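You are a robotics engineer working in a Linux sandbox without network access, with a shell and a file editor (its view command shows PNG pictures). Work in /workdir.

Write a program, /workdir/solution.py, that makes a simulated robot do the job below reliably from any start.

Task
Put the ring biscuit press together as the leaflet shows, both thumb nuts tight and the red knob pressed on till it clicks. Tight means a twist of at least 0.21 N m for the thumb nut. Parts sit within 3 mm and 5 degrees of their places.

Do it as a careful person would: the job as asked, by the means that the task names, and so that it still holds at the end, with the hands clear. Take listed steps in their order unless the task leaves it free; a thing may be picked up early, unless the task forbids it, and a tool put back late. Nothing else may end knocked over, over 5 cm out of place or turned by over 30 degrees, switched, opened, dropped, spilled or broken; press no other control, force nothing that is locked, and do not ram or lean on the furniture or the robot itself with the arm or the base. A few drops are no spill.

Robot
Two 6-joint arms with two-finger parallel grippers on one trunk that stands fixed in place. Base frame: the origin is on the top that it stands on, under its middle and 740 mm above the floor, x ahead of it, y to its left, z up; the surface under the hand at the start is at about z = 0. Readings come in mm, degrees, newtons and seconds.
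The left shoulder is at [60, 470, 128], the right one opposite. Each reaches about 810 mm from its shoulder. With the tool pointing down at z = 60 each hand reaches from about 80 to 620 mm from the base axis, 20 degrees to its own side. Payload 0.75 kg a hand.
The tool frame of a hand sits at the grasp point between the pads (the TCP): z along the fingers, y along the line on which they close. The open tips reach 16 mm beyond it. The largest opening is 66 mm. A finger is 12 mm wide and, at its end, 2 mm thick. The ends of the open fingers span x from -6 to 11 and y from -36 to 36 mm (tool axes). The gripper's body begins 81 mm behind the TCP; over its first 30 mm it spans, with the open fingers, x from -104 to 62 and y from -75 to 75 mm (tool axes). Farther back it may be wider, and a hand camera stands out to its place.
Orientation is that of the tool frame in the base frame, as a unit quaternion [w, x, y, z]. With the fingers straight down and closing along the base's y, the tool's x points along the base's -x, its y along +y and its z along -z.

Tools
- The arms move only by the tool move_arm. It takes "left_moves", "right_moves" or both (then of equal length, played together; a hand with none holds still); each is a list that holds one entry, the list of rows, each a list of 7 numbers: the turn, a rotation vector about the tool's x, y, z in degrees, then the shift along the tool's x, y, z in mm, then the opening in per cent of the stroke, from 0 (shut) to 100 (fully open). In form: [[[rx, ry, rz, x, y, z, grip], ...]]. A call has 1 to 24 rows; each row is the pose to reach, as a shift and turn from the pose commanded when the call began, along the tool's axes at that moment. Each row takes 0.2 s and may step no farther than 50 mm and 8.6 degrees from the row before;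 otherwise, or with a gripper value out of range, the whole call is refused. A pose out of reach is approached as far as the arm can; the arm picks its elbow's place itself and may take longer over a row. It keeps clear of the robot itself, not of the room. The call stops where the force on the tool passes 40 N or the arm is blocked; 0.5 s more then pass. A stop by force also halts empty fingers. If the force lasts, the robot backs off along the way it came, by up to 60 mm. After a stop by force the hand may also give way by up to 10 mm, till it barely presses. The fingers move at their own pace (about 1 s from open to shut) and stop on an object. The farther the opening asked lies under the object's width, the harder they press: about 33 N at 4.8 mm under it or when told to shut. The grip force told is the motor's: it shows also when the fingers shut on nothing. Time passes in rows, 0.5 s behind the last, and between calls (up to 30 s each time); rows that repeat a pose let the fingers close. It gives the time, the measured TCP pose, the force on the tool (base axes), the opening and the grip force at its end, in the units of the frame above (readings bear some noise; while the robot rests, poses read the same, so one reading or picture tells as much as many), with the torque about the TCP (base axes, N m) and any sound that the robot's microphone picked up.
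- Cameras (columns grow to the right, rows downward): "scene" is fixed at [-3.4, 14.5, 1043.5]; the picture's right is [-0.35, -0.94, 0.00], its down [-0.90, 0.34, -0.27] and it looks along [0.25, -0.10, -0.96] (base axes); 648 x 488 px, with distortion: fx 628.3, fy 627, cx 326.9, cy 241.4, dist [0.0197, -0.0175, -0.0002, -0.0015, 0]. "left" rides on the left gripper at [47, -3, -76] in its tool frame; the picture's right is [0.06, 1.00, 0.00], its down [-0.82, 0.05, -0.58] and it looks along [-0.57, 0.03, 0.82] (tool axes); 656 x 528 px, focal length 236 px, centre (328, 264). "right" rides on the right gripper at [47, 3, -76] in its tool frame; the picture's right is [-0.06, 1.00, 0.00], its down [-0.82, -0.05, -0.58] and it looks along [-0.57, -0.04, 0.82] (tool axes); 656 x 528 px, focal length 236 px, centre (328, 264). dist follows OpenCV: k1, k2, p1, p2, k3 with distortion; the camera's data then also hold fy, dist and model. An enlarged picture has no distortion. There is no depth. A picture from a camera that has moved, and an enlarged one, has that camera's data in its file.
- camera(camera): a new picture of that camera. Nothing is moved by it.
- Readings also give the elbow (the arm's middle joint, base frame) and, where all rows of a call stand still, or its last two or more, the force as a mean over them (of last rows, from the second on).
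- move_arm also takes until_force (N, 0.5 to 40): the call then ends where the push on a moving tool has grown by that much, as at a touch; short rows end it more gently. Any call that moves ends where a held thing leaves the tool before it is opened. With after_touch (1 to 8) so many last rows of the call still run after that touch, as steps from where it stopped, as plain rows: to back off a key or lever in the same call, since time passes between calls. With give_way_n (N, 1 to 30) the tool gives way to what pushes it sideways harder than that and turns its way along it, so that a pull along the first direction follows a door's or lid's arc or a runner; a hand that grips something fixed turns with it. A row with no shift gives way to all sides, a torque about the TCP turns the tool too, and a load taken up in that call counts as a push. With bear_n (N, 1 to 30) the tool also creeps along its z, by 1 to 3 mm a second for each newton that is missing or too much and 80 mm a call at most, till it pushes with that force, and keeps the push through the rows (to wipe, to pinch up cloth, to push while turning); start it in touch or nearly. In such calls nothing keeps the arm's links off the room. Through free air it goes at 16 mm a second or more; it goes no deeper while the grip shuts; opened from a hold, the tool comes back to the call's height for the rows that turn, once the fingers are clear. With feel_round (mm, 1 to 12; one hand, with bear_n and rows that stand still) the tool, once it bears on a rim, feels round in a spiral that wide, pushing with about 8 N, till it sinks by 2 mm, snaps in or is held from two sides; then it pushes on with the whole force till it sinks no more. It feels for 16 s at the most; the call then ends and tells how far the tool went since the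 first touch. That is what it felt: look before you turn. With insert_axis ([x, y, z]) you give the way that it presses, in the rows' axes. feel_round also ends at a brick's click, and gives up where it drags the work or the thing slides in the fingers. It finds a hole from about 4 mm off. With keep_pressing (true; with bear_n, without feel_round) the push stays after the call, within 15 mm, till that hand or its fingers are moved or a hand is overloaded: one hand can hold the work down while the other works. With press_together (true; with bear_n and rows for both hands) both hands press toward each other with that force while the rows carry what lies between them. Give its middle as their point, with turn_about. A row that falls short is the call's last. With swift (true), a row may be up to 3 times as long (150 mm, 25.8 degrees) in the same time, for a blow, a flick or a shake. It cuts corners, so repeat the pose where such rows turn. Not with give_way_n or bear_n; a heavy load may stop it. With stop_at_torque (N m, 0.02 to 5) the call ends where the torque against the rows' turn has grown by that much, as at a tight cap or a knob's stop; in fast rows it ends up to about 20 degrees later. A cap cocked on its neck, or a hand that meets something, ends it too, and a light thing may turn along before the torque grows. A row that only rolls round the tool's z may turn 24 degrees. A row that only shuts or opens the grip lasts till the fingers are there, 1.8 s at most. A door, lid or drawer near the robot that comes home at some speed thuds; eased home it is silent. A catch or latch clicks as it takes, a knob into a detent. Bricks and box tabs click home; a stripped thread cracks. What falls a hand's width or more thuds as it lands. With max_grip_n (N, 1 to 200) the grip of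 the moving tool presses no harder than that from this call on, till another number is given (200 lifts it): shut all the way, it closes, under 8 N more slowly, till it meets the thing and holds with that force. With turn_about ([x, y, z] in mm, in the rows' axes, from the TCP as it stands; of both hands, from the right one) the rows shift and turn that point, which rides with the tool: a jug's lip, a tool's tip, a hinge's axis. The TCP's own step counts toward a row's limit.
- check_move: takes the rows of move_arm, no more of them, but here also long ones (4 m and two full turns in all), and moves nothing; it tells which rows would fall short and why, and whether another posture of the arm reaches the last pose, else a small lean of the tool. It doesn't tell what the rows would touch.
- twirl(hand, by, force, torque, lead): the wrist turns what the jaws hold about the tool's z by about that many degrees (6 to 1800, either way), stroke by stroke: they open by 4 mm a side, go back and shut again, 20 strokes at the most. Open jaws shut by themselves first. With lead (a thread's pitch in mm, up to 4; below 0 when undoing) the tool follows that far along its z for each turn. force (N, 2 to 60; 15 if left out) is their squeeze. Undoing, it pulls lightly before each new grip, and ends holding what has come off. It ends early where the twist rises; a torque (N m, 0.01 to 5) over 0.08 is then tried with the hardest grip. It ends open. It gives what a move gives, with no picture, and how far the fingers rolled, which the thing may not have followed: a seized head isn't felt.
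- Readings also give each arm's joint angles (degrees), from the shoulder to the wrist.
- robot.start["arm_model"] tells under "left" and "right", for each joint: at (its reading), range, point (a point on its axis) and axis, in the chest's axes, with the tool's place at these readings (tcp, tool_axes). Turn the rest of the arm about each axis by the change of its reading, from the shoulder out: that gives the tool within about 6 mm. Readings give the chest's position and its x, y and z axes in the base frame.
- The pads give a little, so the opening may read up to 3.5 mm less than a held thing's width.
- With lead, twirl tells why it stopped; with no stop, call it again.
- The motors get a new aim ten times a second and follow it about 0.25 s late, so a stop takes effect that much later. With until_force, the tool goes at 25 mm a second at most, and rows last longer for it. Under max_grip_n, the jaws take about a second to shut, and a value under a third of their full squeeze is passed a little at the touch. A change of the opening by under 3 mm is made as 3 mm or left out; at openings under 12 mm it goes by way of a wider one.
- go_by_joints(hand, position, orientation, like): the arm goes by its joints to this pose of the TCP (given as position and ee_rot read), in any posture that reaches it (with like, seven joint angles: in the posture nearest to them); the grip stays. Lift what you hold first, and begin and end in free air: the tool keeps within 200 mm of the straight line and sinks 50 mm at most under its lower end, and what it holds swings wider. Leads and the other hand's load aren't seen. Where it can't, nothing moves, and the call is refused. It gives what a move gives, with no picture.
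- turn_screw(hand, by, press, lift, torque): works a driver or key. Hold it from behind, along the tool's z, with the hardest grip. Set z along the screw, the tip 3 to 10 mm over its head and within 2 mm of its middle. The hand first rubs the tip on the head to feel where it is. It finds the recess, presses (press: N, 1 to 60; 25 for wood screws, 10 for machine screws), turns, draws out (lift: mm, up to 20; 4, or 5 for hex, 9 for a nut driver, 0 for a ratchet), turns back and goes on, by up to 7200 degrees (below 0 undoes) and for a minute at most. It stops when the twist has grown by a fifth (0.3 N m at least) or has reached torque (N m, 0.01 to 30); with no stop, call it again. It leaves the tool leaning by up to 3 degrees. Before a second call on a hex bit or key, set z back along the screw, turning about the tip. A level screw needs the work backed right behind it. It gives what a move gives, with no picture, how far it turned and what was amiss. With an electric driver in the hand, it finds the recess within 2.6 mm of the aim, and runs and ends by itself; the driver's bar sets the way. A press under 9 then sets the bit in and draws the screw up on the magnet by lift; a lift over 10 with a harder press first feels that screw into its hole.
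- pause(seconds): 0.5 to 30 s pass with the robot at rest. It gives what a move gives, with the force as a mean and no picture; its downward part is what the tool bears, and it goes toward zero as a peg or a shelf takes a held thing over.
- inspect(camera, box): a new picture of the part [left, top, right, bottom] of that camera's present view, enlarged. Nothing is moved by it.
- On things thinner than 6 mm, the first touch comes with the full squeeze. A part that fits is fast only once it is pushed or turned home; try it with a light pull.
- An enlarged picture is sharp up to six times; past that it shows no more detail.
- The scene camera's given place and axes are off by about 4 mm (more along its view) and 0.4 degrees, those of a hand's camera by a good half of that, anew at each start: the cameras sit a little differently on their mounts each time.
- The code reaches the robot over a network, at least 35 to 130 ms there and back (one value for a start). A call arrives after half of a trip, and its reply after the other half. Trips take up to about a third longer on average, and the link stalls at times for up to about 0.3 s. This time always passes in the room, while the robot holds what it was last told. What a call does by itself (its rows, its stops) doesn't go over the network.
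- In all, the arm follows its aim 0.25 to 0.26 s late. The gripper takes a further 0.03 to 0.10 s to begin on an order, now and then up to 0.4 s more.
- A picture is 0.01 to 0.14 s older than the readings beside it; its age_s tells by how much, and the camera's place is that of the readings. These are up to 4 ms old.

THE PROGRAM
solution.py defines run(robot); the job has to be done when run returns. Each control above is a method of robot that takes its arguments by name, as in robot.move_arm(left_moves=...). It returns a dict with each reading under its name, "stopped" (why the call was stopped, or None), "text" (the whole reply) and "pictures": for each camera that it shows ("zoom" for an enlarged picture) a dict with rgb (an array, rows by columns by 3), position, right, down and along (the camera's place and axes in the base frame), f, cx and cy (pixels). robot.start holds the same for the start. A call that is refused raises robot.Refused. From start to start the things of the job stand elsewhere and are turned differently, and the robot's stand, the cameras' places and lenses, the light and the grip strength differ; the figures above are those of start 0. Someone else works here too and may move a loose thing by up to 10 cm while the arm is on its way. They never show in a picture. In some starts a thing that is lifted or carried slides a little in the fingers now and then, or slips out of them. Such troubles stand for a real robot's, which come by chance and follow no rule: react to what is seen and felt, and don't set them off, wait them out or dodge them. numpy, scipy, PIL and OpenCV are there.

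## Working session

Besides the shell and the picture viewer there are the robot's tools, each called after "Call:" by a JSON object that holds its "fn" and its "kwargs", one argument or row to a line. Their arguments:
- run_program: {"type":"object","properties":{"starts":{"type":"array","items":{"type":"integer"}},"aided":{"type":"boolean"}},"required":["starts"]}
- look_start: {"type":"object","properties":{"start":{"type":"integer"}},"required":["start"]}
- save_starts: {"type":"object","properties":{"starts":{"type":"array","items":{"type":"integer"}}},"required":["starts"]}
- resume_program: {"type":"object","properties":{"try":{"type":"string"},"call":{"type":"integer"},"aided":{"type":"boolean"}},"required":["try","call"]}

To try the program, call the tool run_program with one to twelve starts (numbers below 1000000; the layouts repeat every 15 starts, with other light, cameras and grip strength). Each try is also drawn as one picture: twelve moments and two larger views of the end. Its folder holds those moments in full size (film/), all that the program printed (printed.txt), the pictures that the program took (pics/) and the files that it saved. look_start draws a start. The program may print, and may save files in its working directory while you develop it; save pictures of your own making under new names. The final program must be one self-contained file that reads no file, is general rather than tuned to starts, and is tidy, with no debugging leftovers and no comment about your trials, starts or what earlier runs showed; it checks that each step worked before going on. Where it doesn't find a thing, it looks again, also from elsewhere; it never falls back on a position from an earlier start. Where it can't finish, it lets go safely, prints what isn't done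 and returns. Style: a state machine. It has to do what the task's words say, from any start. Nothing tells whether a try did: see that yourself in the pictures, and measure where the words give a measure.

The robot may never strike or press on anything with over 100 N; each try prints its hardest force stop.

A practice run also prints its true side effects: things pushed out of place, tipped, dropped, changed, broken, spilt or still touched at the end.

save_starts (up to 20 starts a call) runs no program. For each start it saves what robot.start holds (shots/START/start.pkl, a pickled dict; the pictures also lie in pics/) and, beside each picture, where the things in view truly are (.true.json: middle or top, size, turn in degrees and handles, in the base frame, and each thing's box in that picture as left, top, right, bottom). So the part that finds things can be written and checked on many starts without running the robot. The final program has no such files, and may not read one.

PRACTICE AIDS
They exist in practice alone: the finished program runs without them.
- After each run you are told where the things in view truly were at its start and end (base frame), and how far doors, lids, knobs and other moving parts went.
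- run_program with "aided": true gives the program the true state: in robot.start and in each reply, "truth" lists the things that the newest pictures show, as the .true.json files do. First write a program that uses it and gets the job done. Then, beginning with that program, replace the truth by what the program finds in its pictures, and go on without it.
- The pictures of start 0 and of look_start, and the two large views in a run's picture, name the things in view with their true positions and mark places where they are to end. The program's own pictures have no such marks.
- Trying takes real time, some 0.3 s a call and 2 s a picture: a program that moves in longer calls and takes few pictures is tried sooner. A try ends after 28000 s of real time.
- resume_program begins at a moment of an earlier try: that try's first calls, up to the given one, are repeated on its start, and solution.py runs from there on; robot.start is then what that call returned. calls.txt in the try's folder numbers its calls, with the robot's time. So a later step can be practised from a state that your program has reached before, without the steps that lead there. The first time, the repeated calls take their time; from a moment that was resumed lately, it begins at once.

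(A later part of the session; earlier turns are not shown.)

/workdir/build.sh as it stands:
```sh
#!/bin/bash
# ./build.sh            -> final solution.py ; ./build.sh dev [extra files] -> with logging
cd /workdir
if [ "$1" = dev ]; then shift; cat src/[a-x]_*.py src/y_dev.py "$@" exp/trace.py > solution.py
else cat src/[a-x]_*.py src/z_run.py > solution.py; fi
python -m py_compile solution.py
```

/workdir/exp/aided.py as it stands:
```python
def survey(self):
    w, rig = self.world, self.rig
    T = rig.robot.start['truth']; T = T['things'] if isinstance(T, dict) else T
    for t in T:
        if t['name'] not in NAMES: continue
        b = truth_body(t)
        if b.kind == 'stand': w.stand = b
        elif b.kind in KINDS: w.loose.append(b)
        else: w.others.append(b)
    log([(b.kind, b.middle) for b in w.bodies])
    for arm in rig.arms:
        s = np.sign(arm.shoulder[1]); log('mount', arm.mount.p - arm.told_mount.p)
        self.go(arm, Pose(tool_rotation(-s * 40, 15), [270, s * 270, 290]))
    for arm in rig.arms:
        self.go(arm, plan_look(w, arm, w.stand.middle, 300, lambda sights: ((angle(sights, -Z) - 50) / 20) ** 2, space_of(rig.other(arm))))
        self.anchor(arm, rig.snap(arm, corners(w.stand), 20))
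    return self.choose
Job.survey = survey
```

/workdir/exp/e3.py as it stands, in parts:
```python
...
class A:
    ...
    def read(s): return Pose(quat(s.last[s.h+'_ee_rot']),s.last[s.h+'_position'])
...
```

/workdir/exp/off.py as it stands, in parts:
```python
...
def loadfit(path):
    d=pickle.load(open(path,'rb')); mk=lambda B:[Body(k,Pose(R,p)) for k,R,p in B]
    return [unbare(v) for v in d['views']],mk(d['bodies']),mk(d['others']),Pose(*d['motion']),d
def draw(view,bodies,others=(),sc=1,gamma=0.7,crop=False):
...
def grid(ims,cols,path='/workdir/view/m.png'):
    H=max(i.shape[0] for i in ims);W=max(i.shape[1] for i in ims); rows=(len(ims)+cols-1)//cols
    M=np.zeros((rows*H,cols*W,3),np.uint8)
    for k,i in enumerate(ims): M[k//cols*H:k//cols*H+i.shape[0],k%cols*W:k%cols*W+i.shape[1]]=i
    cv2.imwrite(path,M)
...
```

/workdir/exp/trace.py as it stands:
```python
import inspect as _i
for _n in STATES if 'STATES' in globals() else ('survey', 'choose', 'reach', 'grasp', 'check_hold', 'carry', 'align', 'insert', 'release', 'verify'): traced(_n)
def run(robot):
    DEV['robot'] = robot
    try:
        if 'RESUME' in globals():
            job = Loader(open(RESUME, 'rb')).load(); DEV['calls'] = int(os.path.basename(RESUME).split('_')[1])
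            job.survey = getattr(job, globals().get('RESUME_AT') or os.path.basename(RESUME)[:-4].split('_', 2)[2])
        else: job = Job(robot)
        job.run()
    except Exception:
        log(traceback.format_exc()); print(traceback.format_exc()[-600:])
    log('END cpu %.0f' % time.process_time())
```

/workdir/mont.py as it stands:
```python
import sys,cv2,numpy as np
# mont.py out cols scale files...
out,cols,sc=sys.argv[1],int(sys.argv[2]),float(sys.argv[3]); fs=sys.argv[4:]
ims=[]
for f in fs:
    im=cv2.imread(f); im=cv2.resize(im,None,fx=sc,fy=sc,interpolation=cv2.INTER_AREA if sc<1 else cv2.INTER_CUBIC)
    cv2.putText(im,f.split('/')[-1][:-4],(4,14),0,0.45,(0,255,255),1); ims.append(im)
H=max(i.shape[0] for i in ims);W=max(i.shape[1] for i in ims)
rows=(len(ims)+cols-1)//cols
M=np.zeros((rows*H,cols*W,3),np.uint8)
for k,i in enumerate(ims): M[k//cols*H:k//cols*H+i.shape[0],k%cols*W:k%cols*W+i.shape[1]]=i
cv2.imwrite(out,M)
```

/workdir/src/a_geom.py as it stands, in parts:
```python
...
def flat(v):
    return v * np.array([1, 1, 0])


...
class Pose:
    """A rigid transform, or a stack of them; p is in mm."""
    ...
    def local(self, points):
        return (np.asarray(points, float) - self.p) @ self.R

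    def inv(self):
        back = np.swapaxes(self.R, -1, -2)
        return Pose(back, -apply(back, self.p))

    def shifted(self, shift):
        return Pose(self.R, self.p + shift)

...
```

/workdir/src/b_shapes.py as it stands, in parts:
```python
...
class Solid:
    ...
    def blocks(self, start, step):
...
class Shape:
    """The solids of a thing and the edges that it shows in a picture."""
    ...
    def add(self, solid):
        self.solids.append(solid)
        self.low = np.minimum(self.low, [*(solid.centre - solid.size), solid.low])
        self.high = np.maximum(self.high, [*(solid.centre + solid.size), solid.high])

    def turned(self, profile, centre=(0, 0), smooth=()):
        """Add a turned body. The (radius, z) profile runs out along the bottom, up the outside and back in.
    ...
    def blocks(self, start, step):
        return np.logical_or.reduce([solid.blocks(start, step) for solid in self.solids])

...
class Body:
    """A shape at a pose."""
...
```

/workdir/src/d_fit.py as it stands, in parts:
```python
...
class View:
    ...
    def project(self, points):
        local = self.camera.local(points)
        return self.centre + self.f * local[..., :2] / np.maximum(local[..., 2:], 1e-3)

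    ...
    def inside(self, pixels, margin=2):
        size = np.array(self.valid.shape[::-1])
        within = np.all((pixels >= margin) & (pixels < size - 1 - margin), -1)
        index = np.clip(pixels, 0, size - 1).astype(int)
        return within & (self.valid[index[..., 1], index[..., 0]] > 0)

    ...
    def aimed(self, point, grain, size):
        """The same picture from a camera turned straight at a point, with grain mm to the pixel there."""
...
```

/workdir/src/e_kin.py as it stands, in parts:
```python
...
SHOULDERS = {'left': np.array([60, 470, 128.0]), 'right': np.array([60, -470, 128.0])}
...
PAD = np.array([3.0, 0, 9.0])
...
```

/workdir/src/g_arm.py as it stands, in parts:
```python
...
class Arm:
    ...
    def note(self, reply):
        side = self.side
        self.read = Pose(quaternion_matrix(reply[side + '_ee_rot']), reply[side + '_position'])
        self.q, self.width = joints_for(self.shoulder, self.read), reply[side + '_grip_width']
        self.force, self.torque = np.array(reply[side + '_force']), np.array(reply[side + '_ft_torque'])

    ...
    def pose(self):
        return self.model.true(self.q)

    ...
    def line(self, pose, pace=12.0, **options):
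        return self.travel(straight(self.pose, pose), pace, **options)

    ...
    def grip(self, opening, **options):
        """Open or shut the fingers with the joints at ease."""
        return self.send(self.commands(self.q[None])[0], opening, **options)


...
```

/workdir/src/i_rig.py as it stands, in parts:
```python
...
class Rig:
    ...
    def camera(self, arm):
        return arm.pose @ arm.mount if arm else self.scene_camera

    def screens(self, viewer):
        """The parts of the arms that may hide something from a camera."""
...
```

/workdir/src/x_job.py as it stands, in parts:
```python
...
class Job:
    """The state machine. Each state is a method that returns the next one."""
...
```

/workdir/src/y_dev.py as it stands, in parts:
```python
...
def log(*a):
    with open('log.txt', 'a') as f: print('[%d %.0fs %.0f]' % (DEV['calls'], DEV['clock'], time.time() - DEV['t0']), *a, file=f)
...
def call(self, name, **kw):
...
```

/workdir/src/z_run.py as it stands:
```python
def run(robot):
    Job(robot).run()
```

```bash
cd /workdir && cat > lg.sh <<'EOF'
#!/bin/bash
# compact log
grep -v -E '    move [lr]|STATE (reach|grasp|check_hold|carry|release|verify|choose|insert)' runs/$1*/log.txt | sed -E 's/ sd \[.*//; s/ +/ /g; s/\[ /[/g; s/ \]/]/g; s/^\[([0-9]+) [0-9]+s [0-9]+\]/\1/' | cut -c1-170
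EOF
chmod +x lg.sh; ./lg.sh 012 | grep -v '_stand' | tail -n +4; tail -1 runs/012_start7/log.txt
```

```text
1 mount [0.92 -0.58 0.28]
6 plan dish right cost 2.0 fall 0 pad [0. 0. 17.] lean 52 pick q [83. 26. 110. -48. 77. 139.] put q [80. 41. 79. -60. 64. 109.] at [313. 26. 19.]
10 fit f003_reach_dish ['right'] score 0.83 n 494 shift [-2.8 6.28 -1.3] turn [0.47 -0.77 -0.]
10 truth [247.0, -160.0, 17.0] tilt 0 yaw -90.0 mine-truth [-2.8 6.28 -1.3] tilt 0.9
16 fit f004_check_hold_dish ['right'] score 0.76 n 442 shift [0.8 0.23 0.13] turn [0.17 0.19 -0.05]
16 truth [247.0, -159.0, 65.0] tilt 1 yaw -90.0 mine-truth [-2.66 6.02 -0.66] tilt 0.5
16 in hand: pad [0.2 -0.6 15.77] axis [-0.8 -0. -0.6]
17 STATE align ('dish', 0)
19 fit f005_align_dish ['right', 'left'] score 0.84 n 261 shift [0.03 -0.03 -0.09] turn [-0.04 -0. -0.]
19 truth [315.0, 21.0, 47.0] tilt 1 yaw -59.0 mine-truth [0.7 0.73 0.21] tilt 0.7
19 in hand: pad [0.17 -0.57 15.87] axis [-0.8 -0. -0.6]
25 height 0.3
28 fit f007_verify_dish ['right'] score 0.83 n 117 shift [0.17 0.8 -0.39] turn [-0.01 0.1 0.]
28 truth [312.0, 26.0, 28.0] tilt 0 yaw -58.0 mine-truth [1.17 0.8 -0.39] tilt 0.1
28 placed [-0.8 0.16 18.61] tilt 0.1
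28 plan yoke left cost 4.6 fall 35 pad [-0. 0. 9.53] lean 8 pick q [-43. -10. 144. 3. 53. 15.] put q [-59. 28. 76. -4. 69. -148.] at [313. 26. 75.]
31 fit f008_reach_yoke ['left'] score 0.80 n 374 shift [1.9 1.82 -1.3] turn [-0.75 0.23 0.04]
31 truth [207.0, 344.0, 13.0] tilt 0 yaw -60.0 mine-truth [1.9 1.82 -1.3] tilt 0.8
37 fit f009_check_hold_yoke ['left'] score 0.67 n 427 shift [-0.85 1.88 0.45] turn [-16.56 -9.55 -0.57]
37 truth [208.0, 346.0, 62.0] tilt 19 yaw -62.0 mine-truth [2.36 2.15 -0.12] tilt 19.2
37 in hand: pad [2.56 -0.13 9.57] axis [0.45 -0.01 -0.89]
39 STATE align ('yoke', 0)
41 fit f010_align_yoke ['left', 'right'] score 0.71 n 621 shift [0.22 0.41 1.16] turn [-0.57 1.09 -0.29]
41 truth [310.0, 26.0, 218.0] tilt 1 yaw 91.0 mine-truth [0.98 0.66 -0.43] tilt 1.4
41 in hand: pad [2.14 0.06 8.41] axis [0.44 -0.03 -0.9]
56 height 49.4
59 fit f012_verify_yoke ['left'] score 0.90 n 147 shift [0.41 -0.1 -0.22] turn [-0.1 0.1 0.01]
59 truth [313.0, 25.0, 80.0] tilt 0 yaw 92.0 mine-truth [0.41 0.9 -0.22] tilt 0.1
59 placed [0.12 0.4 74.78] tilt 0.1
59 plan cup right cost 1.6 fall 0 pad [0. 0. 24.5] lean 45 pick q [80. 0. 145. -66. 49. 132.] put q [78. 35. 74. -48. 68. 94.] at [313. 26. 71.]
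63 fit f013_reach_cup ['right'] score 0.67 n 729 shift [-2.06 1.17 -0.61] turn [0.04 0.1 -0.]
63 truth [247.0, -240.0, 20.0] tilt 0 yaw -90.0 mine-truth [-2.06 1.17 -0.61] tilt 0.1
69 fit f014_check_hold_cup ['right'] score 0.70 n 579 shift [-0.19 0.66 -1.3] turn [0.19 -0.16 -0.03]
69 truth [245.0, -240.0, 69.0] tilt 0 yaw -94.0 mine-truth [-1.9 1.71 0.11] tilt 0.4
69 in hand: pad [0.68 -0.65 25.46] axis [-0.7 -0. -0.71]
70 STATE align ('cup', 0)
72 fit f015_align_cup ['right', 'left'] score 0.72 n 396 shift [-0.01 -0.03 0.05] turn [-0.1 0.04 0.]
72 truth [308.0, 28.0, 105.0] tilt 1 yaw -93.0 mine-truth [0.45 0.41 0.01] tilt 0.7
72 in hand: pad [0.69 -0.61 25.41] axis [-0.71 0. -0.71]
77 height 17.5
77 STATE align ('cup', 0)
79 fit f017_align_cup ['right', 'left'] score 0.71 n 406 shift [-0.02 0.01 0.01] turn [0.05 1.26 0.]
79 truth [313.0, 26.0, 100.0] tilt 1 yaw -93.0 mine-truth [0.51 0.75 0.12] tilt 1.2
79 in hand: pad [0.71 -0.62 25.41] axis [-0.72 -0. -0.69]
87 height -0.1
90 fit f019_verify_cup ['right'] score 0.82 n 150 shift [0.64 0.75 -0.25] turn [-0.01 -0.14 -0.]
90 truth [313.0, 26.0, 83.0] tilt 0 yaw -93.0 mine-truth [0.64 0.75 -0.75] tilt 0.1
90 placed [-0.74 0.69 70.75] tilt 0.1
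90 plan die right cost 0.4 fall 0 pad [-0. 0. 27.] lean 30 pick q [95. -3. 140. -48. 31. 89.] put q [73. 35. 65. -30. 72. 80.] at [313. 26. 74.5]
92 fit f020_reach_die ['right'] score 0.65 n 467 shift [0.15 2.16 -0.27] turn [-0.16 0.07 0.]
92 truth [112.0, -151.0, 15.0] tilt 0 yaw -178.0 mine-truth [0.15 2.16 -0.27] tilt 0.2
98 fit f021_check_hold_die ['right'] score 0.57 n 497 shift [-0.9 -0.08 0.89] turn [0.41 0.14 0.02]
98 truth [111.0, -149.0, 66.0] tilt 0 yaw -178.0 mine-truth [-0.66 1.29 0.] tilt 0.7
98 in hand: pad [0.32 -0.59 25.14] axis [-0.5 -0.01 -0.87]
99 STATE align ('die', 0)
101 fit f022_align_die ['right', 'left'] score 0.72 n 320 shift [-0.07 -0.23 0.3] turn [0.56 0.4 -0.01]
101 truth [312.0, 26.0, 121.0] tilt 1 yaw 146.0 mine-truth [-0. -0.11 -0.06] tilt 1.4
101 in hand: pad [0.4 -0.37 24.84] axis [-0.5 -0.02 -0.86]
108 height 0.8
111 fit f024_verify_die ['right'] score 0.70 n 71 shift [0.35 0.4 0.4] turn [-0.07 -0.61 0.]
111 truth [313.0, 26.0, 90.0] tilt 0 yaw 146.0 mine-truth [0.35 0.4 -0.1] tilt 0.6
111 placed [-0.38 0.51 74.9] tilt 0.6
111 plan barrel right cost 0.1 fall 0 pad [-0. 0. 66.] lean 30 pick q [41. 4. 119. -25. 31. 45.] put q [60. 21. 80. 10. 50. -20.] at [313. 26. 79.]
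115 fit f025_reach_barrel ['right'] score 0.73 n 375 shift [-1.56 0.13 0.81] turn [0.16 -0.42 -0.]
115 truth [408.0, -226.0, 52.0] tilt 0 yaw -72.0 mine-truth [-1.56 0.13 0.81] tilt 0.5
121 fit f026_check_hold_barrel ['right'] score 0.73 n 357 shift [-0.24 0.61 0.3] turn [0.18 0.07 -0.08]
121 truth [409.0, -224.0, 98.0] tilt 0 yaw -72.0 mine-truth [-2.12 -0.24 1.17] tilt 0.0
121 in hand: pad [1.16 -0.64 65.45] axis [-0.5 0. -0.86]
122 STATE align ('barrel', 0)
124 fit f027_align_barrel ['right', 'left'] score 0.76 n 355 shift [-0.13 -0.4 -0.41] turn [0.1 -0.03 0.01]
124 truth [313.0, 26.0, 152.0] tilt 1 yaw -6.0 mine-truth [-0.14 -0.31 -0.24] tilt 1.2
124 in hand: pad [1.57 -0.67 65.87] axis [-0.5 0. -0.86]
132 height 29.1
132 STATE align ('barrel', 0)
134 fit f029_align_barrel ['right', 'left'] score 0.78 n 354 shift [0.07 0.23 -0.24] turn [-0.16 0.04 -0.]
134 truth [313.0, 26.0, 152.0] tilt 0 yaw -6.0 mine-truth [0.62 0.47 0.09] tilt 0.4
134 in hand: pad [1.33 -0.66 66.11] axis [-0.51 0. -0.86]
150 height 1.5
153 fit f031_verify_barrel ['right'] score 0.75 n 129 shift [0.74 0.13 0.68] turn [0.08 0.04 -0.]
153 truth [314.0, 25.0, 124.0] tilt 0 yaw -6.0 mine-truth [-0.26 1.13 -0.32] tilt 0.1
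153 placed [-0.18 0.71 79.68] tilt 0.1
153 plan plunger right cost 0.2 fall 0 pad [-0. 0. 85.] lean 30 pick q [10. -25. 145. 35. 52. -85.] put q [63. 19. 74. -1. 56. 3.] at [313. 26. 104.5]
156 fit f032_reach_plunger ['right'] score 0.87 n 289 shift [-3.09 1.18 0.3] turn [0.01 0.25 -0.]
156 truth [272.0, -338.0, 72.0] tilt 0 yaw -147.0 mine-truth [-3.09 1.18 0.3] tilt 0.3
162 fit f033_check_hold_plunger ['right'] score 0.80 n 234 shift [-0.65 -0.03 -0.7] turn [0.06 -0.29 -0.02]
162 truth [274.0, -338.0, 123.0] tilt 1 yaw -147.0 mine-truth [-2.96 1.33 -0.93] tilt 0.4
162 in hand: pad [0.45 -0.62 86.09] axis [-0.5 0. -0.87]
163 STATE align ('plunger', 0)
165 fit f034_align_plunger ['right', 'left'] score 0.73 n 292 shift [-0.89 -1.3 2.62] turn [0.05 0. 0.03]
165 truth [311.0, 26.0, 233.0] tilt 2 yaw -161.0 mine-truth [0.16 0.65 0.73] tilt 1.6
165 in hand: pad [2.07 -0.72 83.5] axis [-0.5 0. -0.87]
173 height 1.7
176 fit f036_verify_plunger ['right'] score 0.75 n 81 shift [0.1 0.34 0.28] turn [-0.3 -0.04 -0.]
176 truth [313.0, 26.0, 169.0] tilt 0 yaw -161.0 mine-truth [0.1 0.34 -0.22] tilt 0.3
176 placed [0. 0.15 104.78] tilt 0.3
176 plan sleeve left cost 0.1 fall 0 pad [-0. 0. 68.] lean 23 pick q [-29. -3. 126. -1. 35. 2.] put q [-56. 6. 98. -1. 53. 3.] at [311.92 87.99 85.]
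179 fit f037_reach_sleeve ['left'] score 0.84 n 267 shift [1.12 0.19 -0.99] turn [-0.07 -0.28 0.]
179 truth [384.0, 288.0, 51.0] tilt 0 yaw -91.0 mine-truth [3.12 0.19 -0.99] tilt 0.3
185 fit f038_check_hold_sleeve ['left'] score 0.82 n 234 shift [-0.1 0.04 -0.19] turn [0.71 0.35 0.01]
185 truth [383.0, 288.0, 99.0] tilt 1 yaw -91.0 mine-truth [3.27 0.16 -0.26] tilt 0.9
185 in hand: pad [1.51 0.03 69.38] axis [-0.4 -0.01 -0.92]
186 STATE align ('sleeve', -1)
188 fit f039_align_sleeve ['left', 'right'] score 0.86 n 147 shift [-0.21 0.28 -0.06] turn [-0.45 -0.27 -0.01]
188 truth [312.0, 90.0, 258.0] tilt 1 yaw -119.0 mine-truth [0.18 0.54 -0.4] tilt 1.0
188 in hand: pad [1.85 0.07 69.44] axis [-0.39 -0.01 -0.92]
200 height 2.5
203 fit f041_verify_sleeve ['left'] score 0.90 n 74 shift [-0.02 -0.35 -0.5] turn [-0.22 -0.34 -0.]
203 truth [311.0, 87.0, 128.0] tilt 0 yaw -120.0 mine-truth [0.89 0.64 -1.] tilt 0.4
203 placed [-61.48 0.22 84.51] tilt 0.4
203 plan sleeve left cost 0.8 fall 0 pad [-0. 0. 68.] lean 38 pick q [-8. -10. 139. -50. 29. 77.] put q [-74. 29. 69. 35. 66. -71.] at [314.08 -35.99 85.]
206 fit f042_reach_sleeve ['left'] score 0.86 n 260 shift [1. 0.47 -0.77] turn [0.07 0.09 -0.]
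206 truth [384.0, 348.0, 51.0] tilt 0 yaw -91.0 mine-truth [4. 0.47 -0.77] tilt 0.1
212 fit f043_check_hold_sleeve ['left'] score 0.84 n 209 shift [0.09 -0.14 0.53] turn [0.54 -0.15 -0.01]
212 truth [384.0, 349.0, 102.0] tilt 1 yaw -91.0 mine-truth [4.2 0.86 -0.26] tilt 0.8
212 in hand: pad [-0.86 0.02 67.37] axis [-0.61 -0.01 -0.79]
213 STATE align ('sleeve', 1)
215 fit f044_align_sleeve ['left', 'right'] score 0.77 n 199 shift [-0.96 0.37 -1.09] turn [-0.42 -0.36 -0.]
215 truth [314.0, -42.0, 255.0] tilt 2 yaw -59.0 mine-truth [-0.73 0.11 0.16] tilt 2.5
215 in hand: pad [0.19 -0.13 68.41] axis [-0.61 -0. -0.79]
228 height 106.0
228 STATE align ('sleeve', 1)
230 fit f046_align_sleeve ['left', 'right'] score 0.77 n 202 shift [-0.13 0.29 0.98] turn [-0.36 0. -0.]
230 truth [314.0, -35.0, 234.0] tilt 1 yaw -59.0 mine-truth [-0.21 0.46 0.35] tilt 0.9
230 in hand: pad [0.39 -0.37 67.42] axis [-0.61 0. -0.8]
238 height 1.7
241 fit f048_verify_sleeve ['left'] score 0.74 n 78 shift [0.03 -0.47 -0.27] turn [-0.09 -0.23 0.]
241 truth [314.0, -37.0, 128.0] tilt 0 yaw -58.0 mine-truth [0.11 0.54 -0.77] tilt 0.2
241 placed [62.54 0.19 84.73] tilt 0.2
241 plan bridge left cost 0.3 fall 0 pad [0. 0. 10.18] lean 15 pick q [-29. 1. 133. -20. 41. 78.] put q [-57. 22. 69. -8. 77. 33.] at [313. 26. 170.]
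245 fit f049_reach_bridge ['left'] score 0.83 n 290 shift [-0.52 0.12 -0.05] turn [-0.1 -0.25 0.21]
245 truth [302.0, 282.0, 14.0] tilt 0 yaw -91.0 mine-truth [2.48 1.12 -0.05] tilt 0.3
251 fit f050_check_hold_bridge ['left'] score 0.78 n 279 shift [-0.09 -0.57 -0.33] turn [-0.16 0.04 -0.1]
251 truth [300.0, 282.0, 62.0] tilt 0 yaw -92.0 mine-truth [2.24 1.21 0.15] tilt 0.1
251 in hand: pad [-0.9 0.07 10.15] axis [-0.25 -0.01 -0.97]
252 STATE align ('bridge', 0)
254 fit f052_align_bridge ['right'] score 0.79 n 213 shift [1.47 -0.3 -0.21] turn [0.5 0.18 0.31]
254 truth [317.0, 25.0, 244.0] tilt 1 yaw -88.0 mine-truth [0.94 0.75 -0.63] tilt 1.4
254 in hand: pad [-1.25 -1.4 10.35] axis [-0.26 -0.01 -0.97]
265 height -0.0
268 fit f053_verify_bridge ['left'] score 0.85 n 128 shift [-0.27 -0.26 -0.76] turn [0.02 -0.01 -0.34]
268 truth [313.0, 26.0, 176.0] tilt 0 yaw -89.0 mine-truth [-0.27 -0.26 -0.76] tilt 0.0
268 placed [0.25 -0.28 169.24] tilt 0.0
268 plan nut left cost 0.1 fall 0 pad [-0. 0. 12.] lean 23 pick q [-56. 6. 127. 21. 28. -43.] put q [-56. 4. 90. -1. 63. 3.] at [311.92 87.99 195.]
270 fit f054_reach_nut ['left'] score 0.56 n 301 shift [-1.34 0.84 2.06] turn [0.65 0.81 -0.]
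270 truth [300.0, 172.0, 16.0] tilt 0 yaw -20.0 mine-truth [-0.34 1.84 2.06] tilt 1.0
276 fit f055_check_hold_nut ['left'] score 0.52 n 239 shift [-0.19 0.06 -0.52] turn [-0.54 -0.92 0.]
276 truth [300.0, 175.0, 62.0] tilt 0 yaw -20.0 mine-truth [-0.86 1.49 1.92] tilt 0.5
276 in hand: pad [1.43 0.03 11.54] axis [-0.37 -0. -0.93]
277 STATE align ('nut', -1)
279 fit f056_align_nut ['left', 'right'] score 0.75 n 77 shift [0.16 0.04 -0.18] turn [0.2 -0.35 -0.01]
279 truth [314.0, 88.0, 218.0] tilt 0 yaw -49.0 mine-truth [0.01 2.5 1.76] tilt 0.6
279 in hand: pad [1.38 -0.13 11.72] axis [-0.37 -0.01 -0.93]
285 height 9.1
285 STATE align ('nut', -1)
287 fit f058_align_nut ['left', 'right'] score 0.56 n 78 shift [0.25 -0.71 -0.71] turn [3.54 1.65 -0.02]
287 truth [313.0, 86.0, 211.0] tilt 8 yaw -46.0 mine-truth [-0.37 1.7 0.57] tilt 3.9
287 in hand: pad [0.6 0.04 12.38] axis [-0.43 -0.01 -0.9]
293 height -3.0
296 fit f060_verify_nut ['left'] score 0.22 n 61 shift [-0.58 0.69 -0.79] turn [-0.02 -0.01 0.]
296 truth [311.0, 88.0, 197.0] tilt 0 yaw -44.0 mine-truth [0.34 0.68 5.21] tilt 0.0
296 placed [-62.7 -0.57 194.21] tilt 0.0
296 plan nut left cost 0.2 fall 0 pad [-0. 0. 12.] lean 23 pick q [-53. -0. 136. -28. 29. 60.] put q [-64. 27. 56. 2. 74. -5.] at [314.08 -35.99 195.]
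298 fit f061_reach_nut ['left'] score 0.63 n 259 shift [0.3 2.47 2.2] turn [0.7 -0.83 0.]
298 truth [220.0, 176.0, 16.0] tilt 0 yaw 132.0 mine-truth [1.3 3.47 2.2] tilt 1.1
304 fit f062_check_hold_nut ['left'] score 0.55 n 229 shift [-0. -0.33 -0.21] turn [0.08 1.3 0.02]
304 truth [219.0, 176.0, 66.0] tilt 0 yaw 133.0 mine-truth [0.52 3.35 1.28] tilt 1.1
304 in hand: pad [-0.01 0. 13.13] axis [-0.38 0.02 -0.92]
305 STATE align ('nut', 1)
307 fit f063_align_nut ['left', 'right'] score 0.82 n 64 shift [0.47 -0.6 -0.85] turn [-0.66 -0.95 -0.]
307 truth [312.0, -39.0, 215.0] tilt 1 yaw 164.0 mine-truth [-0.93 1.03 0.89] tilt 1.1
307 in hand: pad [-0.75 -0.09 13.99] axis [-0.37 0.02 -0.93]
314 height 0.0
317 fit f065_verify_nut ['left'] score 0.35 n 60 shift [-1.28 1.2 -1.3] turn [-0.33 -0.22 -0.]
317 truth [314.0, -36.0, 197.0] tilt 0 yaw 165.0 mine-truth [-1.2 1.21 4.7] tilt 0.4
317 placed [60.82 -1.23 193.7] tilt 0.4
317 plan knob right cost 0.2 fall 0 pad [0. 0. 21.] lean 30 pick q [56. 5. 129. -43. 29. 76.] put q [63. 20. 65. -1. 66. 3.] at [313. 26. 218.]
320 fit f066_reach_knob ['right'] score 0.77 n 198 shift [-0.97 0.83 0.28] turn [0.24 -0.48 0.]
320 truth [325.0, -193.0, 24.0] tilt 0 yaw 64.0 mine-truth [-0.97 0.83 0.28] tilt 0.5
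326 fit f067_check_hold_knob ['right'] score 0.63 n 201 shift [-0.26 0.59 -0.14] turn [-0.22 0.36 0.]
326 truth [323.0, -191.0, 73.0] tilt 0 yaw 64.0 mine-truth [-0.62 0.51 0.78] tilt 0.0
326 in hand: pad [0.03 -0.63 20.44] axis [-0.51 0. -0.86]
327 STATE align ('knob', 0)
329 fit f068_align_knob ['right', 'left'] score 0.68 n 119 shift [-0.64 -1.03 1.16] turn [0.34 -0.04 0.02]
329 truth [308.0, 27.0, 261.0] tilt 1 yaw 111.0 mine-truth [0.44 0.32 0.58] tilt 0.4
329 in hand: pad [1.25 -0.72 19.29] axis [-0.5 0. -0.87]
334 height 4.6
337 fit f070_verify_knob ['right'] score 0.74 n 65 shift [0.75 2.2 2.1] turn [-0.41 0.02 -0.]
337 truth [313.0, 27.0, 238.0] tilt 0 yaw 111.0 mine-truth [0.75 1.2 -1.9] tilt 0.4
337 placed [-2.07 0.78 220.1] tilt 0.4
337 plan knob right cost 0.2 fall 0 pad [0. 0. 21.] lean 30 pick q [57. 5. 129. -44. 29. 78.] put q [63. 20. 65. -1. 66. 3.] at [313. 26. 218.]
337 END cpu 126
[337 578s 1124] END cpu 126
```

View /workdir/runs/012_start7/film.png

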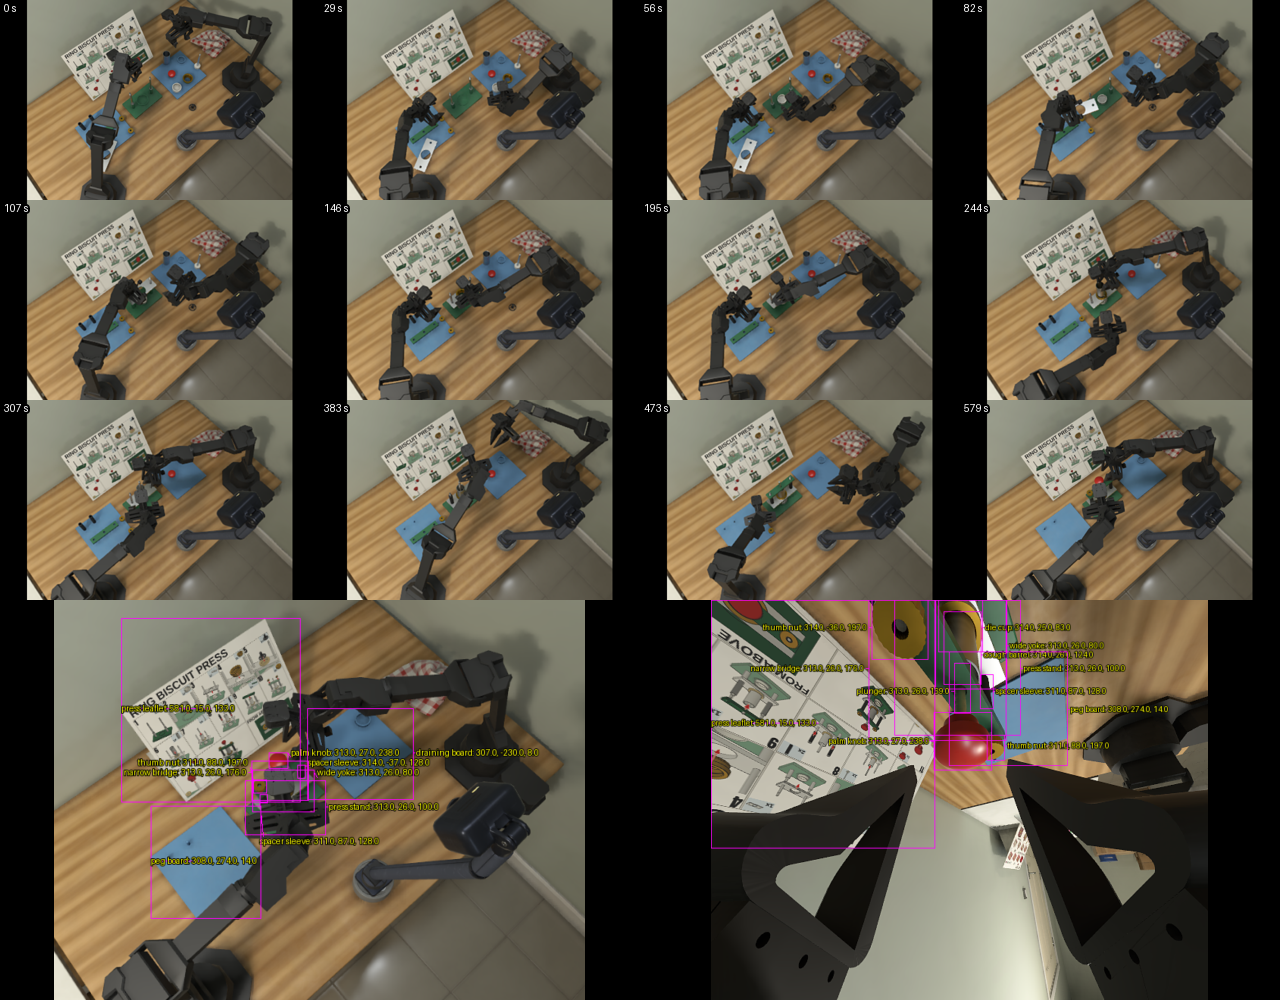

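```bash
cd /workdir && awk -F'[][ ]' '$2>=29 && $2<=58' runs/012_start7/log.txt | grep -v STATE | cut -c1-190; ls runs/012_start7/*.pkl | grep ck_ | xargs -n1 basename | tr '\n' ' '
```

```text
[29 62s 105]    move r 11 to [180.24 -12.18 315.46] err [-5.94 -1.41  0.94] [ 0.55 -0.32  0.07] F [ 0.8  0.1 -2.3] w 57.8
[30 66s 110]    move l 13 to [210.26 338.35  67.1 ] err [0.19 0.62 0.09] [-0.5  -0.28 -0.13] F [ 2.1 -2.3 -1.1] w 66.0
[31 66s 113]   fit f008_reach_yoke ['left'] score 0.80 n 374 shift [ 1.9   1.82 -1.3 ] turn [-0.75  0.23  0.04] sd [0.08 0.11 0.21 0.44 0.82 0.07]
[31 66s 113]       truth [207.0, 344.0, 13.0] tilt 0 yaw -60.0 mine-truth [ 1.9   1.82 -1.3 ] tilt 0.8
[32 69s 115]    move l 3 to [210.65 343.38  41.05] err [ 0.7  -1.07  0.29] [-0.31  0.04  0.24] F [ 0.  -0.4  2.9] w 66.0
[33 71s 118]    move l 3 to [209.13 345.58  19.21] err [ 0.64 -1.09 -1.23] [ 0.05 -0.29 -0.15] F [ 0.8 -0.2  2.5] w 66.0
[34 72s 119]    move l 1 to [208.92 345.88  16.23] err [ 0.02 -1.03  1.05] [-0.19 -0.02 -0.13] F [-1.2 -1.8 11. ] w 65.8
[36 75s 128]    move l 7 to [208.82 344.95  67.39] err [ 1.7   2.37 -0.37] [ 0.64 -0.19 -1.37] F [ 3.4  2.1 -8.5] w 57.5
[37 75s 130]   fit f009_check_hold_yoke ['left'] score 0.67 n 427 shift [-0.85  1.88  0.45] turn [-16.56  -9.55  -0.57] sd [0.16 0.13 0.16 0.43 0.75 0.29]
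[37 75s 130]       truth [208.0, 346.0, 62.0] tilt 19 yaw -62.0 mine-truth [ 2.36  2.15 -0.12] tilt 19.2
[37 75s 131]   in hand: pad [ 2.56 -0.13  9.57] axis [ 0.45 -0.01 -0.89]
[39 85s 147]    move l 33 to [313.09  28.56 222.57] err [-2.68  0.06 -1.44] [ 1.05  0.22 -0.03] F [-3.8  6.9 -4.5] w 57.5
[41 85s 151]   fit f010_align_stand ['left'] score 0.71 n 259 shift [ 0.59  0.73 -0.15] turn [ 0.1  -0.01  0.05] sd [0.7  0.68 1.74 0.49 0.49 0.35]
[41 85s 152]   fit f011_align_stand ['right'] score 0.82 n 729 shift [-1.68  1.7  -1.58] turn [ 0.07 -0.08  0.29] sd [0.2  0.06 0.32 0.05 0.1  0.11]
[41 85s 153]   fit f010_align_yoke ['left', 'right'] score 0.71 n 621 shift [0.22 0.41 1.16] turn [-0.57  1.09 -0.29] sd [0.09 0.09 0.1  0.11 0.18 0.12]
[41 85s 153]       truth [310.0, 26.0, 218.0] tilt 1 yaw 91.0 mine-truth [ 0.98  0.66 -0.43] tilt 1.4
[41 85s 153]   in hand: pad [2.14 0.06 8.41] axis [ 0.44 -0.03 -0.9 ]
[42 89s 158]    move l 1 to [312.9   28.14 213.41] err [ 0.39 -0.2  -5.89] [ 0.54  0.4  -0.1 ] F [ 4.  -4.5  0.7] w 57.5
[43 90s 160]    move l 1 to [312.9   28.14 211.91] err [ 0.81 -0.94 -4.24] [ 0.21  0.22 -0.14] F [ 4.  -5.9 -0.3] w 57.5
[44 91s 161]    move l 1 to [312.9   28.14 210.91] err [ 0.6  -0.33 -3.85] [ 0.29  0.3  -0.16] F [ 4.1 -6.9  0.7] w 57.5
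[45 92s 162]    move l 1 to [312.9   28.14 210.41] err [ 0.64 -0.13 -2.86] [0.3  0.39 0.23] F [ 2.3 -4.  -2.9] w 57.5
[46 94s 164]    move l 1 to [312.9   28.14 209.91] err [ 0.29 -0.28  0.31] [-0.2   0.06  0.3 ] F [ 4.5 -4.1 -1.5] w 57.5
[47 94s 165]    move l 1 to [312.9   28.14 209.91] err [-0.37  0.46 -0.03] [ 0.14 -0.06 -0.25] F [-1.2  1.1 -5. ] w 57.5
[48 96s 167]    move l 2 to [312.9   28.14 202.41] err [ 0.44  0.42 -0.01] [-0.09 -0.42  0.02] F [ 1.5 -3.5  0.7] w 57.5
[49 97s 169]    move l 1 to [312.9   28.14 195.41] err [0.67 0.39 1.61] [-0.27 -0.41  0.11] F [ 1.5 -1.5  1.2] w 57.5
[50 98s 171]    move l 1 to [312.9   28.14 193.91] err [-0.46 -0.22  3.24] [-0.45 -0.08  0.11] F [ 0.6 -0.8 -0.7] w 57.5
[51 99s 173]    move l 1 to [312.9   28.14 192.91] err [-0.47  0.91  2.1 ] [-0.12 -0.09  0.04] F [ 1.1 -1.8  0.9] w 57.5
[52 100s 174]    move l 1 to [312.9   28.14 192.41] err [-0.27  0.62  2.58] [-0.04 -0.17  0.06] F [-4.4  4.8 -3.7] w 57.5
[53 101s 177]    move l 1 to [312.9   28.14 191.91] err [ 0.75 -0.8   0.7 ] [-0.2  -0.13  0.22] F [-0.2  0.8 -1.2] w 57.5
[54 102s 178]    move l 1 to [312.9   28.14 191.91] err [-0.62 -0.07 -0.03] [ 0.06  0.02 -0.23] F [ 1.4 -2.2 -0.7] w 57.5
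[55 104s 180]    move l 2 to [312.9   28.14 184.41] err [-0.48  0.09  0.7 ] [-0.19 -0.09 -0.28] F [ 0.4 -0.8  1. ] w 57.5
[56 106s 185]    move l 11 to [312.9   28.14 116.65] err [ 0.02 -1.56 16.07] [-1.46 -1.73 -1.3 ] F [ 3.6 -6.9 23.3] w 57.4
[56 106s 185]   height 49.4
[58 110s 191]    move l 8 to [312.92  25.95 218.44] err [-0.21 -1.39 -0.66] [-0.27 -0.09 -0.22] F [-0.5  0.  -3.1] w 66.0
ck_006_choose.pkl ck_016_carry.pkl ck_028_choose.pkl ck_037_carry.pkl ck_059_choose.pkl ck_069_carry.pkl ck_090_choose.pkl ck_098_carry.pkl ck_111_choose.pkl ck_121_carry.pkl ck_153_choose.pkl ck_162_carry.pkl ck_176_choose.pkl ck_185_carry.pkl ck_203_choose.pkl ck_212_carry.pkl ck_241_choose.pkl ck_251_carry.pkl ck_268_choose.pkl ck_276_carry.pkl ck_296_choose.pkl ck_304_carry.pkl ck_317_choose.pkl ck_326_carry.pkl ck_337_choose.pkl f004_check_hold_dish.pkl f009_check_hold_yoke.pkl f014_check_hold_cup.pkl f021_check_hold_die.pkl f026_check_hold_barrel.pkl f033_check_hold_plunger.pkl f038_check_hold_sleeve.pkl f043_check_hold_sleeve.pkl f050_check_hold_bridge.pkl f055_check_hold_nut.pkl f062_check_hold_nut.pkl f067_check_hold_knob.pkl 
```

```bash
cd /workdir && cat > exp/t1.py <<'EOF'
RESUME='/workdir/runs/012_start7/ck_028_choose.pkl'; RESUME_AT='test'
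def tr(self,cam,box):
    r=self.rig.call('inspect',camera=cam,box=box); T=r['truth']; T=T['things'] if isinstance(T,dict) else T
    log([(t['name'],t['centre'],t['tilt'],t['yaw']) for t in T if t['name'] in('wide yoke','peg board')],self.rig.arms[0].force,self.rig.arms[0].torque,self.rig.arms[0].pose(PAD))
def test(self):
    arm=self.rig.arms[0]; o=self.rig.arms[1]
    for a in self.rig.arms: a.note(self.rig.robot.start); a.sent=a.read
    arm.opening=66
    box=[228,140,428,300]
    tr(self,'left',box)
    arm.line(arm.pose.shifted(Z*1.5)); tr(self,'left',box)
    arm.grip(0); tr(self,'left',box)
    for h in (3,4,6,10,15,15):
        arm.line(arm.pose.shifted(Z*h)); tr(self,'left',box)
    r=self.rig.call('pause',seconds=3); log(r['left_force'])
Job.test=test
EOF
./build.sh dev exp/aided.py exp/t1.py
```

```text
(no output)
```

Call:
{"fn": "resume_program", "kwargs": {
  "try": "012_start7",
  "call": 34,
  "aided": true
}}

```text
start 7: the program ran to its end; ended at 86 s after 18 calls; force stops 0; side effects: press yoke is still touched; picture: runs/013_start7/film.png
truly, at the start (base frame, mm): press stand middle [313.0, 26.0, 100.0], turned -89.0 degrees; catch dish middle [247.0, -160.0, 17.0], turned -90.0 degrees; wide yoke middle [207.0, 344.0, 13.0], turned -60.0 degrees; die cup middle [247.0, -240.0, 20.0], turned -90.0 degrees; ring die middle [112.0, -151.0, 15.0], turned -178.0 degrees; dough barrel middle [408.0, -226.0, 52.0], turned -72.0 degrees; plunger middle [272.0, -338.0, 72.0], turned -147.0 degrees; spacer sleeve middle [387.0, 348.0, 51.0], turned -91.0 degrees; spacer sleeve middle [386.0, 288.0, 51.0], turned -91.0 degrees; narrow bridge middle [305.0, 283.0, 14.0], turned -92.0 degrees; thumb nut middle [221.0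, 177.0, 16.0], turned 132.0 degrees; thumb nut middle [301.0, 173.0, 16.0], turned -21.0 degrees; palm knob middle [325.0, -193.0, 24.0], turned 64.0 degrees; draining board middle [307.0, -230.0, 8.0], turned -90.0 degrees; press leaflet middle [581.0, 15.0, 133.0], turned -90.0 degrees; peg board middle [310.0, 275.0, 14.0], turned -91.0 degrees
truly, at the end (base frame, mm): press stand middle [313.0, 26.0, 100.0], turned -89.0 degrees; catch dish middle [312.0, 26.0, 28.0], turned -58.0 degrees; wide yoke middle [202.0, 345.0, 62.0], turned -60.0 degrees; die cup middle [247.0, -240.0, 20.0], turned -90.0 degrees; ring die middle [112.0, -151.0, 15.0], turned -178.0 degrees; dough barrel middle [408.0, -226.0, 52.0], turned -72.0 degrees; plunger middle [272.0, -338.0, 72.0], turned -147.0 degrees; spacer sleeve middle [387.0, 348.0, 51.0], turned -91.0 degrees; spacer sleeve middle [386.0, 288.0, 51.0], turned -91.0 degrees; narrow bridge middle [305.0, 283.0, 14.0], turned -92.0 degrees; thumb nut middle [221.0, 177.0, 16.0], turned 132.0 degrees; thumb nut middle [301.0, 173.0, 16.0], turned -21.0 degrees; palm knob middle [325.0, -193.0, 24.0], turned 64.0 degrees; peg board middle [310.0, 275.0, 14.0], turned -91.0 degrees; draining board middle [307.0, -230.0, 8.0], turned -90.0 degrees
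```

```bash
cd /workdir && cat runs/013_start7/log.txt | cut -c1-220; python mont.py view/m.png 3 0.66 $(ls runs/013_start7/pics/*zoom.png | tail -9)
```

```text
[29 0s 82] [('wide yoke', [207.0, 344.0, 13.0], 0, -60.0), ('peg board', [310.0, 275.0, 14.0], 0, -91.0)] [-0.9 -2.6 11.7] [ 0.27 -0.24  0.  ] [209.53 344.84  17.28]
[30 73s 86]    move l 1 to [209.53 344.84  18.78] err [-0.1 -0.  -1.4] [-0.  0. -0.] F [ 1.9 -1.1 -1. ] w 66.0
[31 73s 88] [('wide yoke', [207.0, 344.0, 13.0], 0, -60.0), ('peg board', [310.0, 275.0, 14.0], 0, -91.0)] [ 1.9 -1.1 -1. ] [-0.01 -0.04  0.01] [209.43 344.84  17.38]
[33 74s 93] [('wide yoke', [206.0, 343.0, 13.0], 0, -60.0), ('peg board', [310.0, 275.0, 14.0], 0, -91.0)] [ 2.3  0.1 10.5] [-0.05  0.12  0.  ] [209.15 344.55  17.37]
[34 76s 97]    move l 1 to [209.15 344.55  20.37] err [-1.37  0.54 -2.86] [0.33 0.34 0.1 ] F [ 1.7 -0.9 -4.9] w 57.4
[35 76s 98] [('wide yoke', [205.0, 344.0, 13.0], 0, -60.0), ('peg board', [310.0, 275.0, 14.0], 0, -91.0)] [ 1.7 -0.9 -4.9] [-0.17 -0.17 -0.01] [207.78 345.1   17.51]
[36 77s 100]    move l 1 to [207.78 345.1   21.51] err [-2.03  1.13 -1.47] [ 0.21  0.16 -0.16] F [ 0.9 -0.3 -6.2] w 57.4
[37 77s 102] [('wide yoke', [203.0, 345.0, 16.0], 1, -60.0), ('peg board', [310.0, 275.0, 14.0], 0, -91.0)] [ 0.9 -0.3 -6.2] [-0.1  -0.12 -0.04] [205.75 346.23  20.04]
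[38 78s 103]    move l 1 to [205.75 346.23  26.04] err [-1.36  1.01  0.04] [ 0.26  0.25 -0.01] F [ 0.2 -0.2 -5.9] w 57.4
[39 78s 105] [('wide yoke', [202.0, 346.0, 22.0], 1, -60.0), ('peg board', [310.0, 275.0, 14.0], 0, -91.0)] [ 0.2 -0.2 -5.9] [-0.11 -0.09 -0.01] [204.39 347.24  26.08]
[40 80s 107]    move l 1 to [204.39 347.24  36.08] err [ 0.1  -0.23 -0.08] [ 0.03 -0.15 -0.03] F [  0.6  -0.9 -10.2] w 57.5
[41 80s 108] [('wide yoke', [202.0, 346.0, 32.0], 1, -60.0), ('peg board', [310.0, 275.0, 14.0], 0, -91.0)] [  0.6  -0.9 -10.2] [-0.24 -0.29  0.  ] [204.49 347.01  36.  ]
[42 81s 110]    move l 2 to [204.49 347.01  51.  ] err [-0.01  0.27  0.34] [ 0.07 -0.03 -0.29] F [ 2.8  0.6 -8.2] w 57.5
[43 81s 112] [('wide yoke', [202.0, 346.0, 46.0], 13, -60.0), ('peg board', [310.0, 275.0, 14.0], 0, -91.0)] [ 2.8  0.6 -8.2] [-0.17 -0.22 -0.13] [204.48 347.28  51.34]
[44 82s 114]    move l 2 to [204.48 347.28  66.34] err [-0.25 -0.77 -0.74] [ 0.35  0.22 -0.35] F [ 1.7 -0.3 -8.6] w 57.5
[45 82s 116] [('wide yoke', [202.0, 346.0, 60.0], 23, -60.0), ('peg board', [310.0, 275.0, 14.0], 0, -91.0)] [ 1.7 -0.3 -8.6] [-0.23 -0.32 -0.08] [204.22 346.51  65.6 ]
[46 86s 122] [1.8, -1.4, -5.1]
[46 86s 122] END cpu 2
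```

View /workdir/view/m.png

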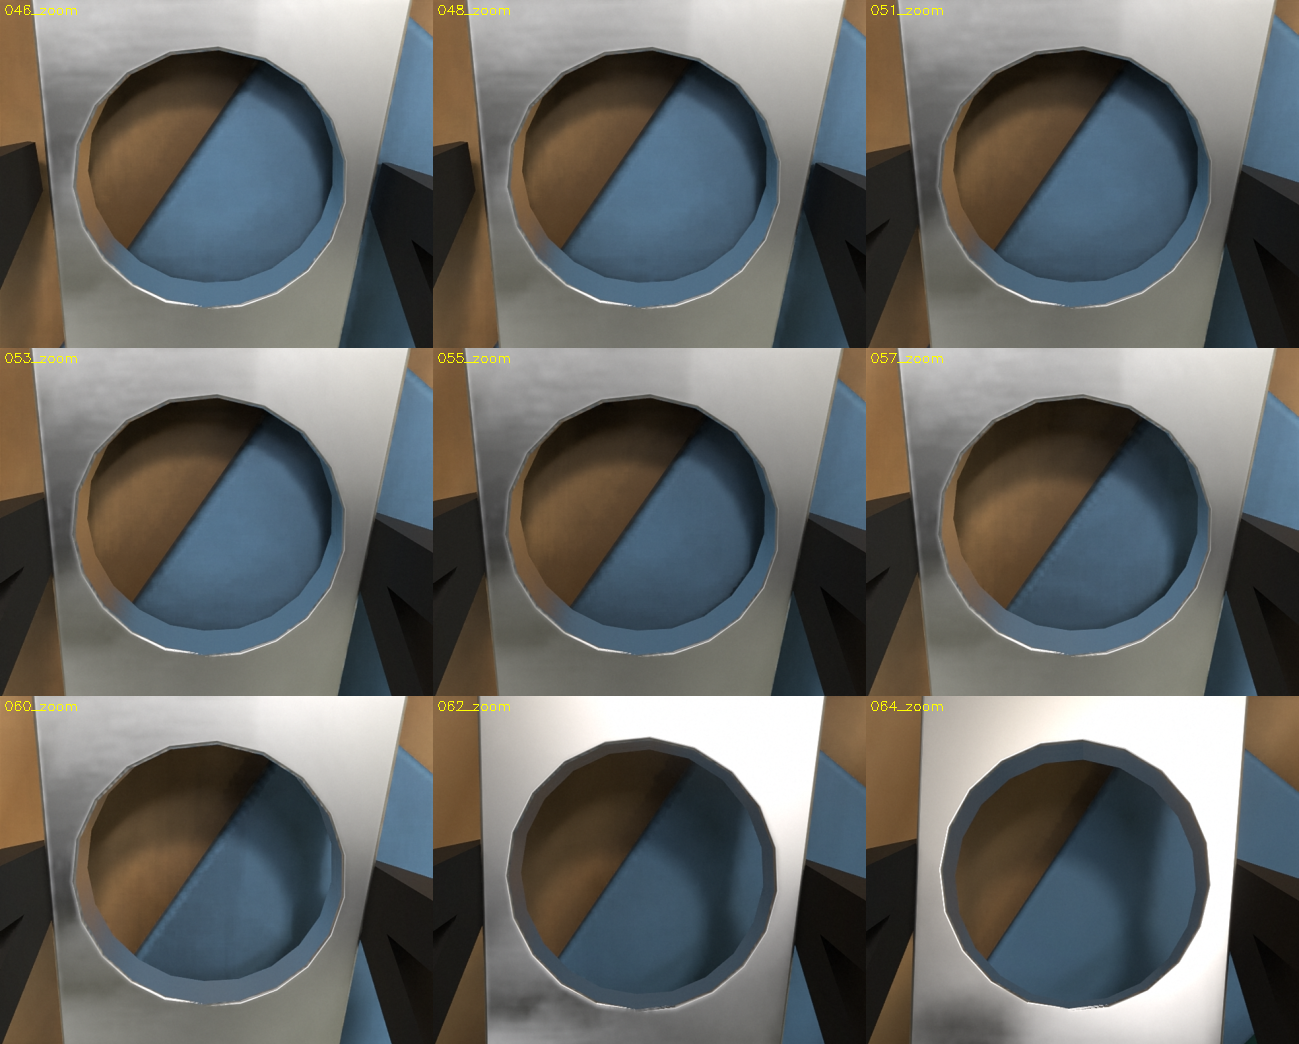

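```bash
cd /workdir && cat > /tmp/t.py <<'EOF'
exec(open('/workdir/exp/off.py').read())
ims=[]
import re
seen=set()
for f in sorted(glob.glob('runs/012_start7/f*_stand.pkl')):
    V,B,O,m,d=loadfit(f); v=V[0]; v.camera=m.inv()@v.camera
    for s in SHOULDERS.values():
        p=flat(s)+Z*30; u=v.project(p)
        if v.camera.local(p)[2]>50 and v.inside(u[None],30)[0] and v.camera.p[2]<330 and not any(b.blocks(p[None],v.camera.p)[0] for b in v.screens[:2]) and len(ims)<9:
            key=tuple((v.camera.p/60).round())
            if key in seen: continue
            seen.add(key); a=v.aimed(p,0.8,430); a.screens=[]
            sh=Shape().turned([(0,0),(105,0),(105,25),(70,25),(70,70),(0,70)])
            im=draw(a,[Body('x',Pose(p=flat(s)),sh)],gamma=0.5); ims.append(im); print(f,v.camera.p,s)
grid(ims,3)
EOF
python /tmp/t.py
```

```text
runs/012_start7/f001_survey_stand.pkl [316.13 250.84 303.27] [  60. -470.  128.]
runs/012_start7/f002_survey_stand.pkl [ 256.29 -187.25  298.96] [ 60. 470. 128.]
runs/012_start7/f006_align_stand.pkl [310.03 255.04 163.1 ] [  60. -470.  128.]
runs/012_start7/f027_align_stand.pkl [292.1  -49.37 225.16] [ 60. 470. 128.]
runs/012_start7/f034_align_stand.pkl [271.34 -39.13 305.22] [ 60. 470. 128.]
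runs/012_start7/f036_verify_stand.pkl [262.78 -58.72 278.43] [ 60. 470. 128.]
runs/012_start7/f063_align_stand.pkl [271.14  22.86 283.  ] [  60. -470.  128.]
runs/012_start7/f065_verify_stand.pkl [268.02  39.23 313.5 ] [  60. -470.  128.]
```

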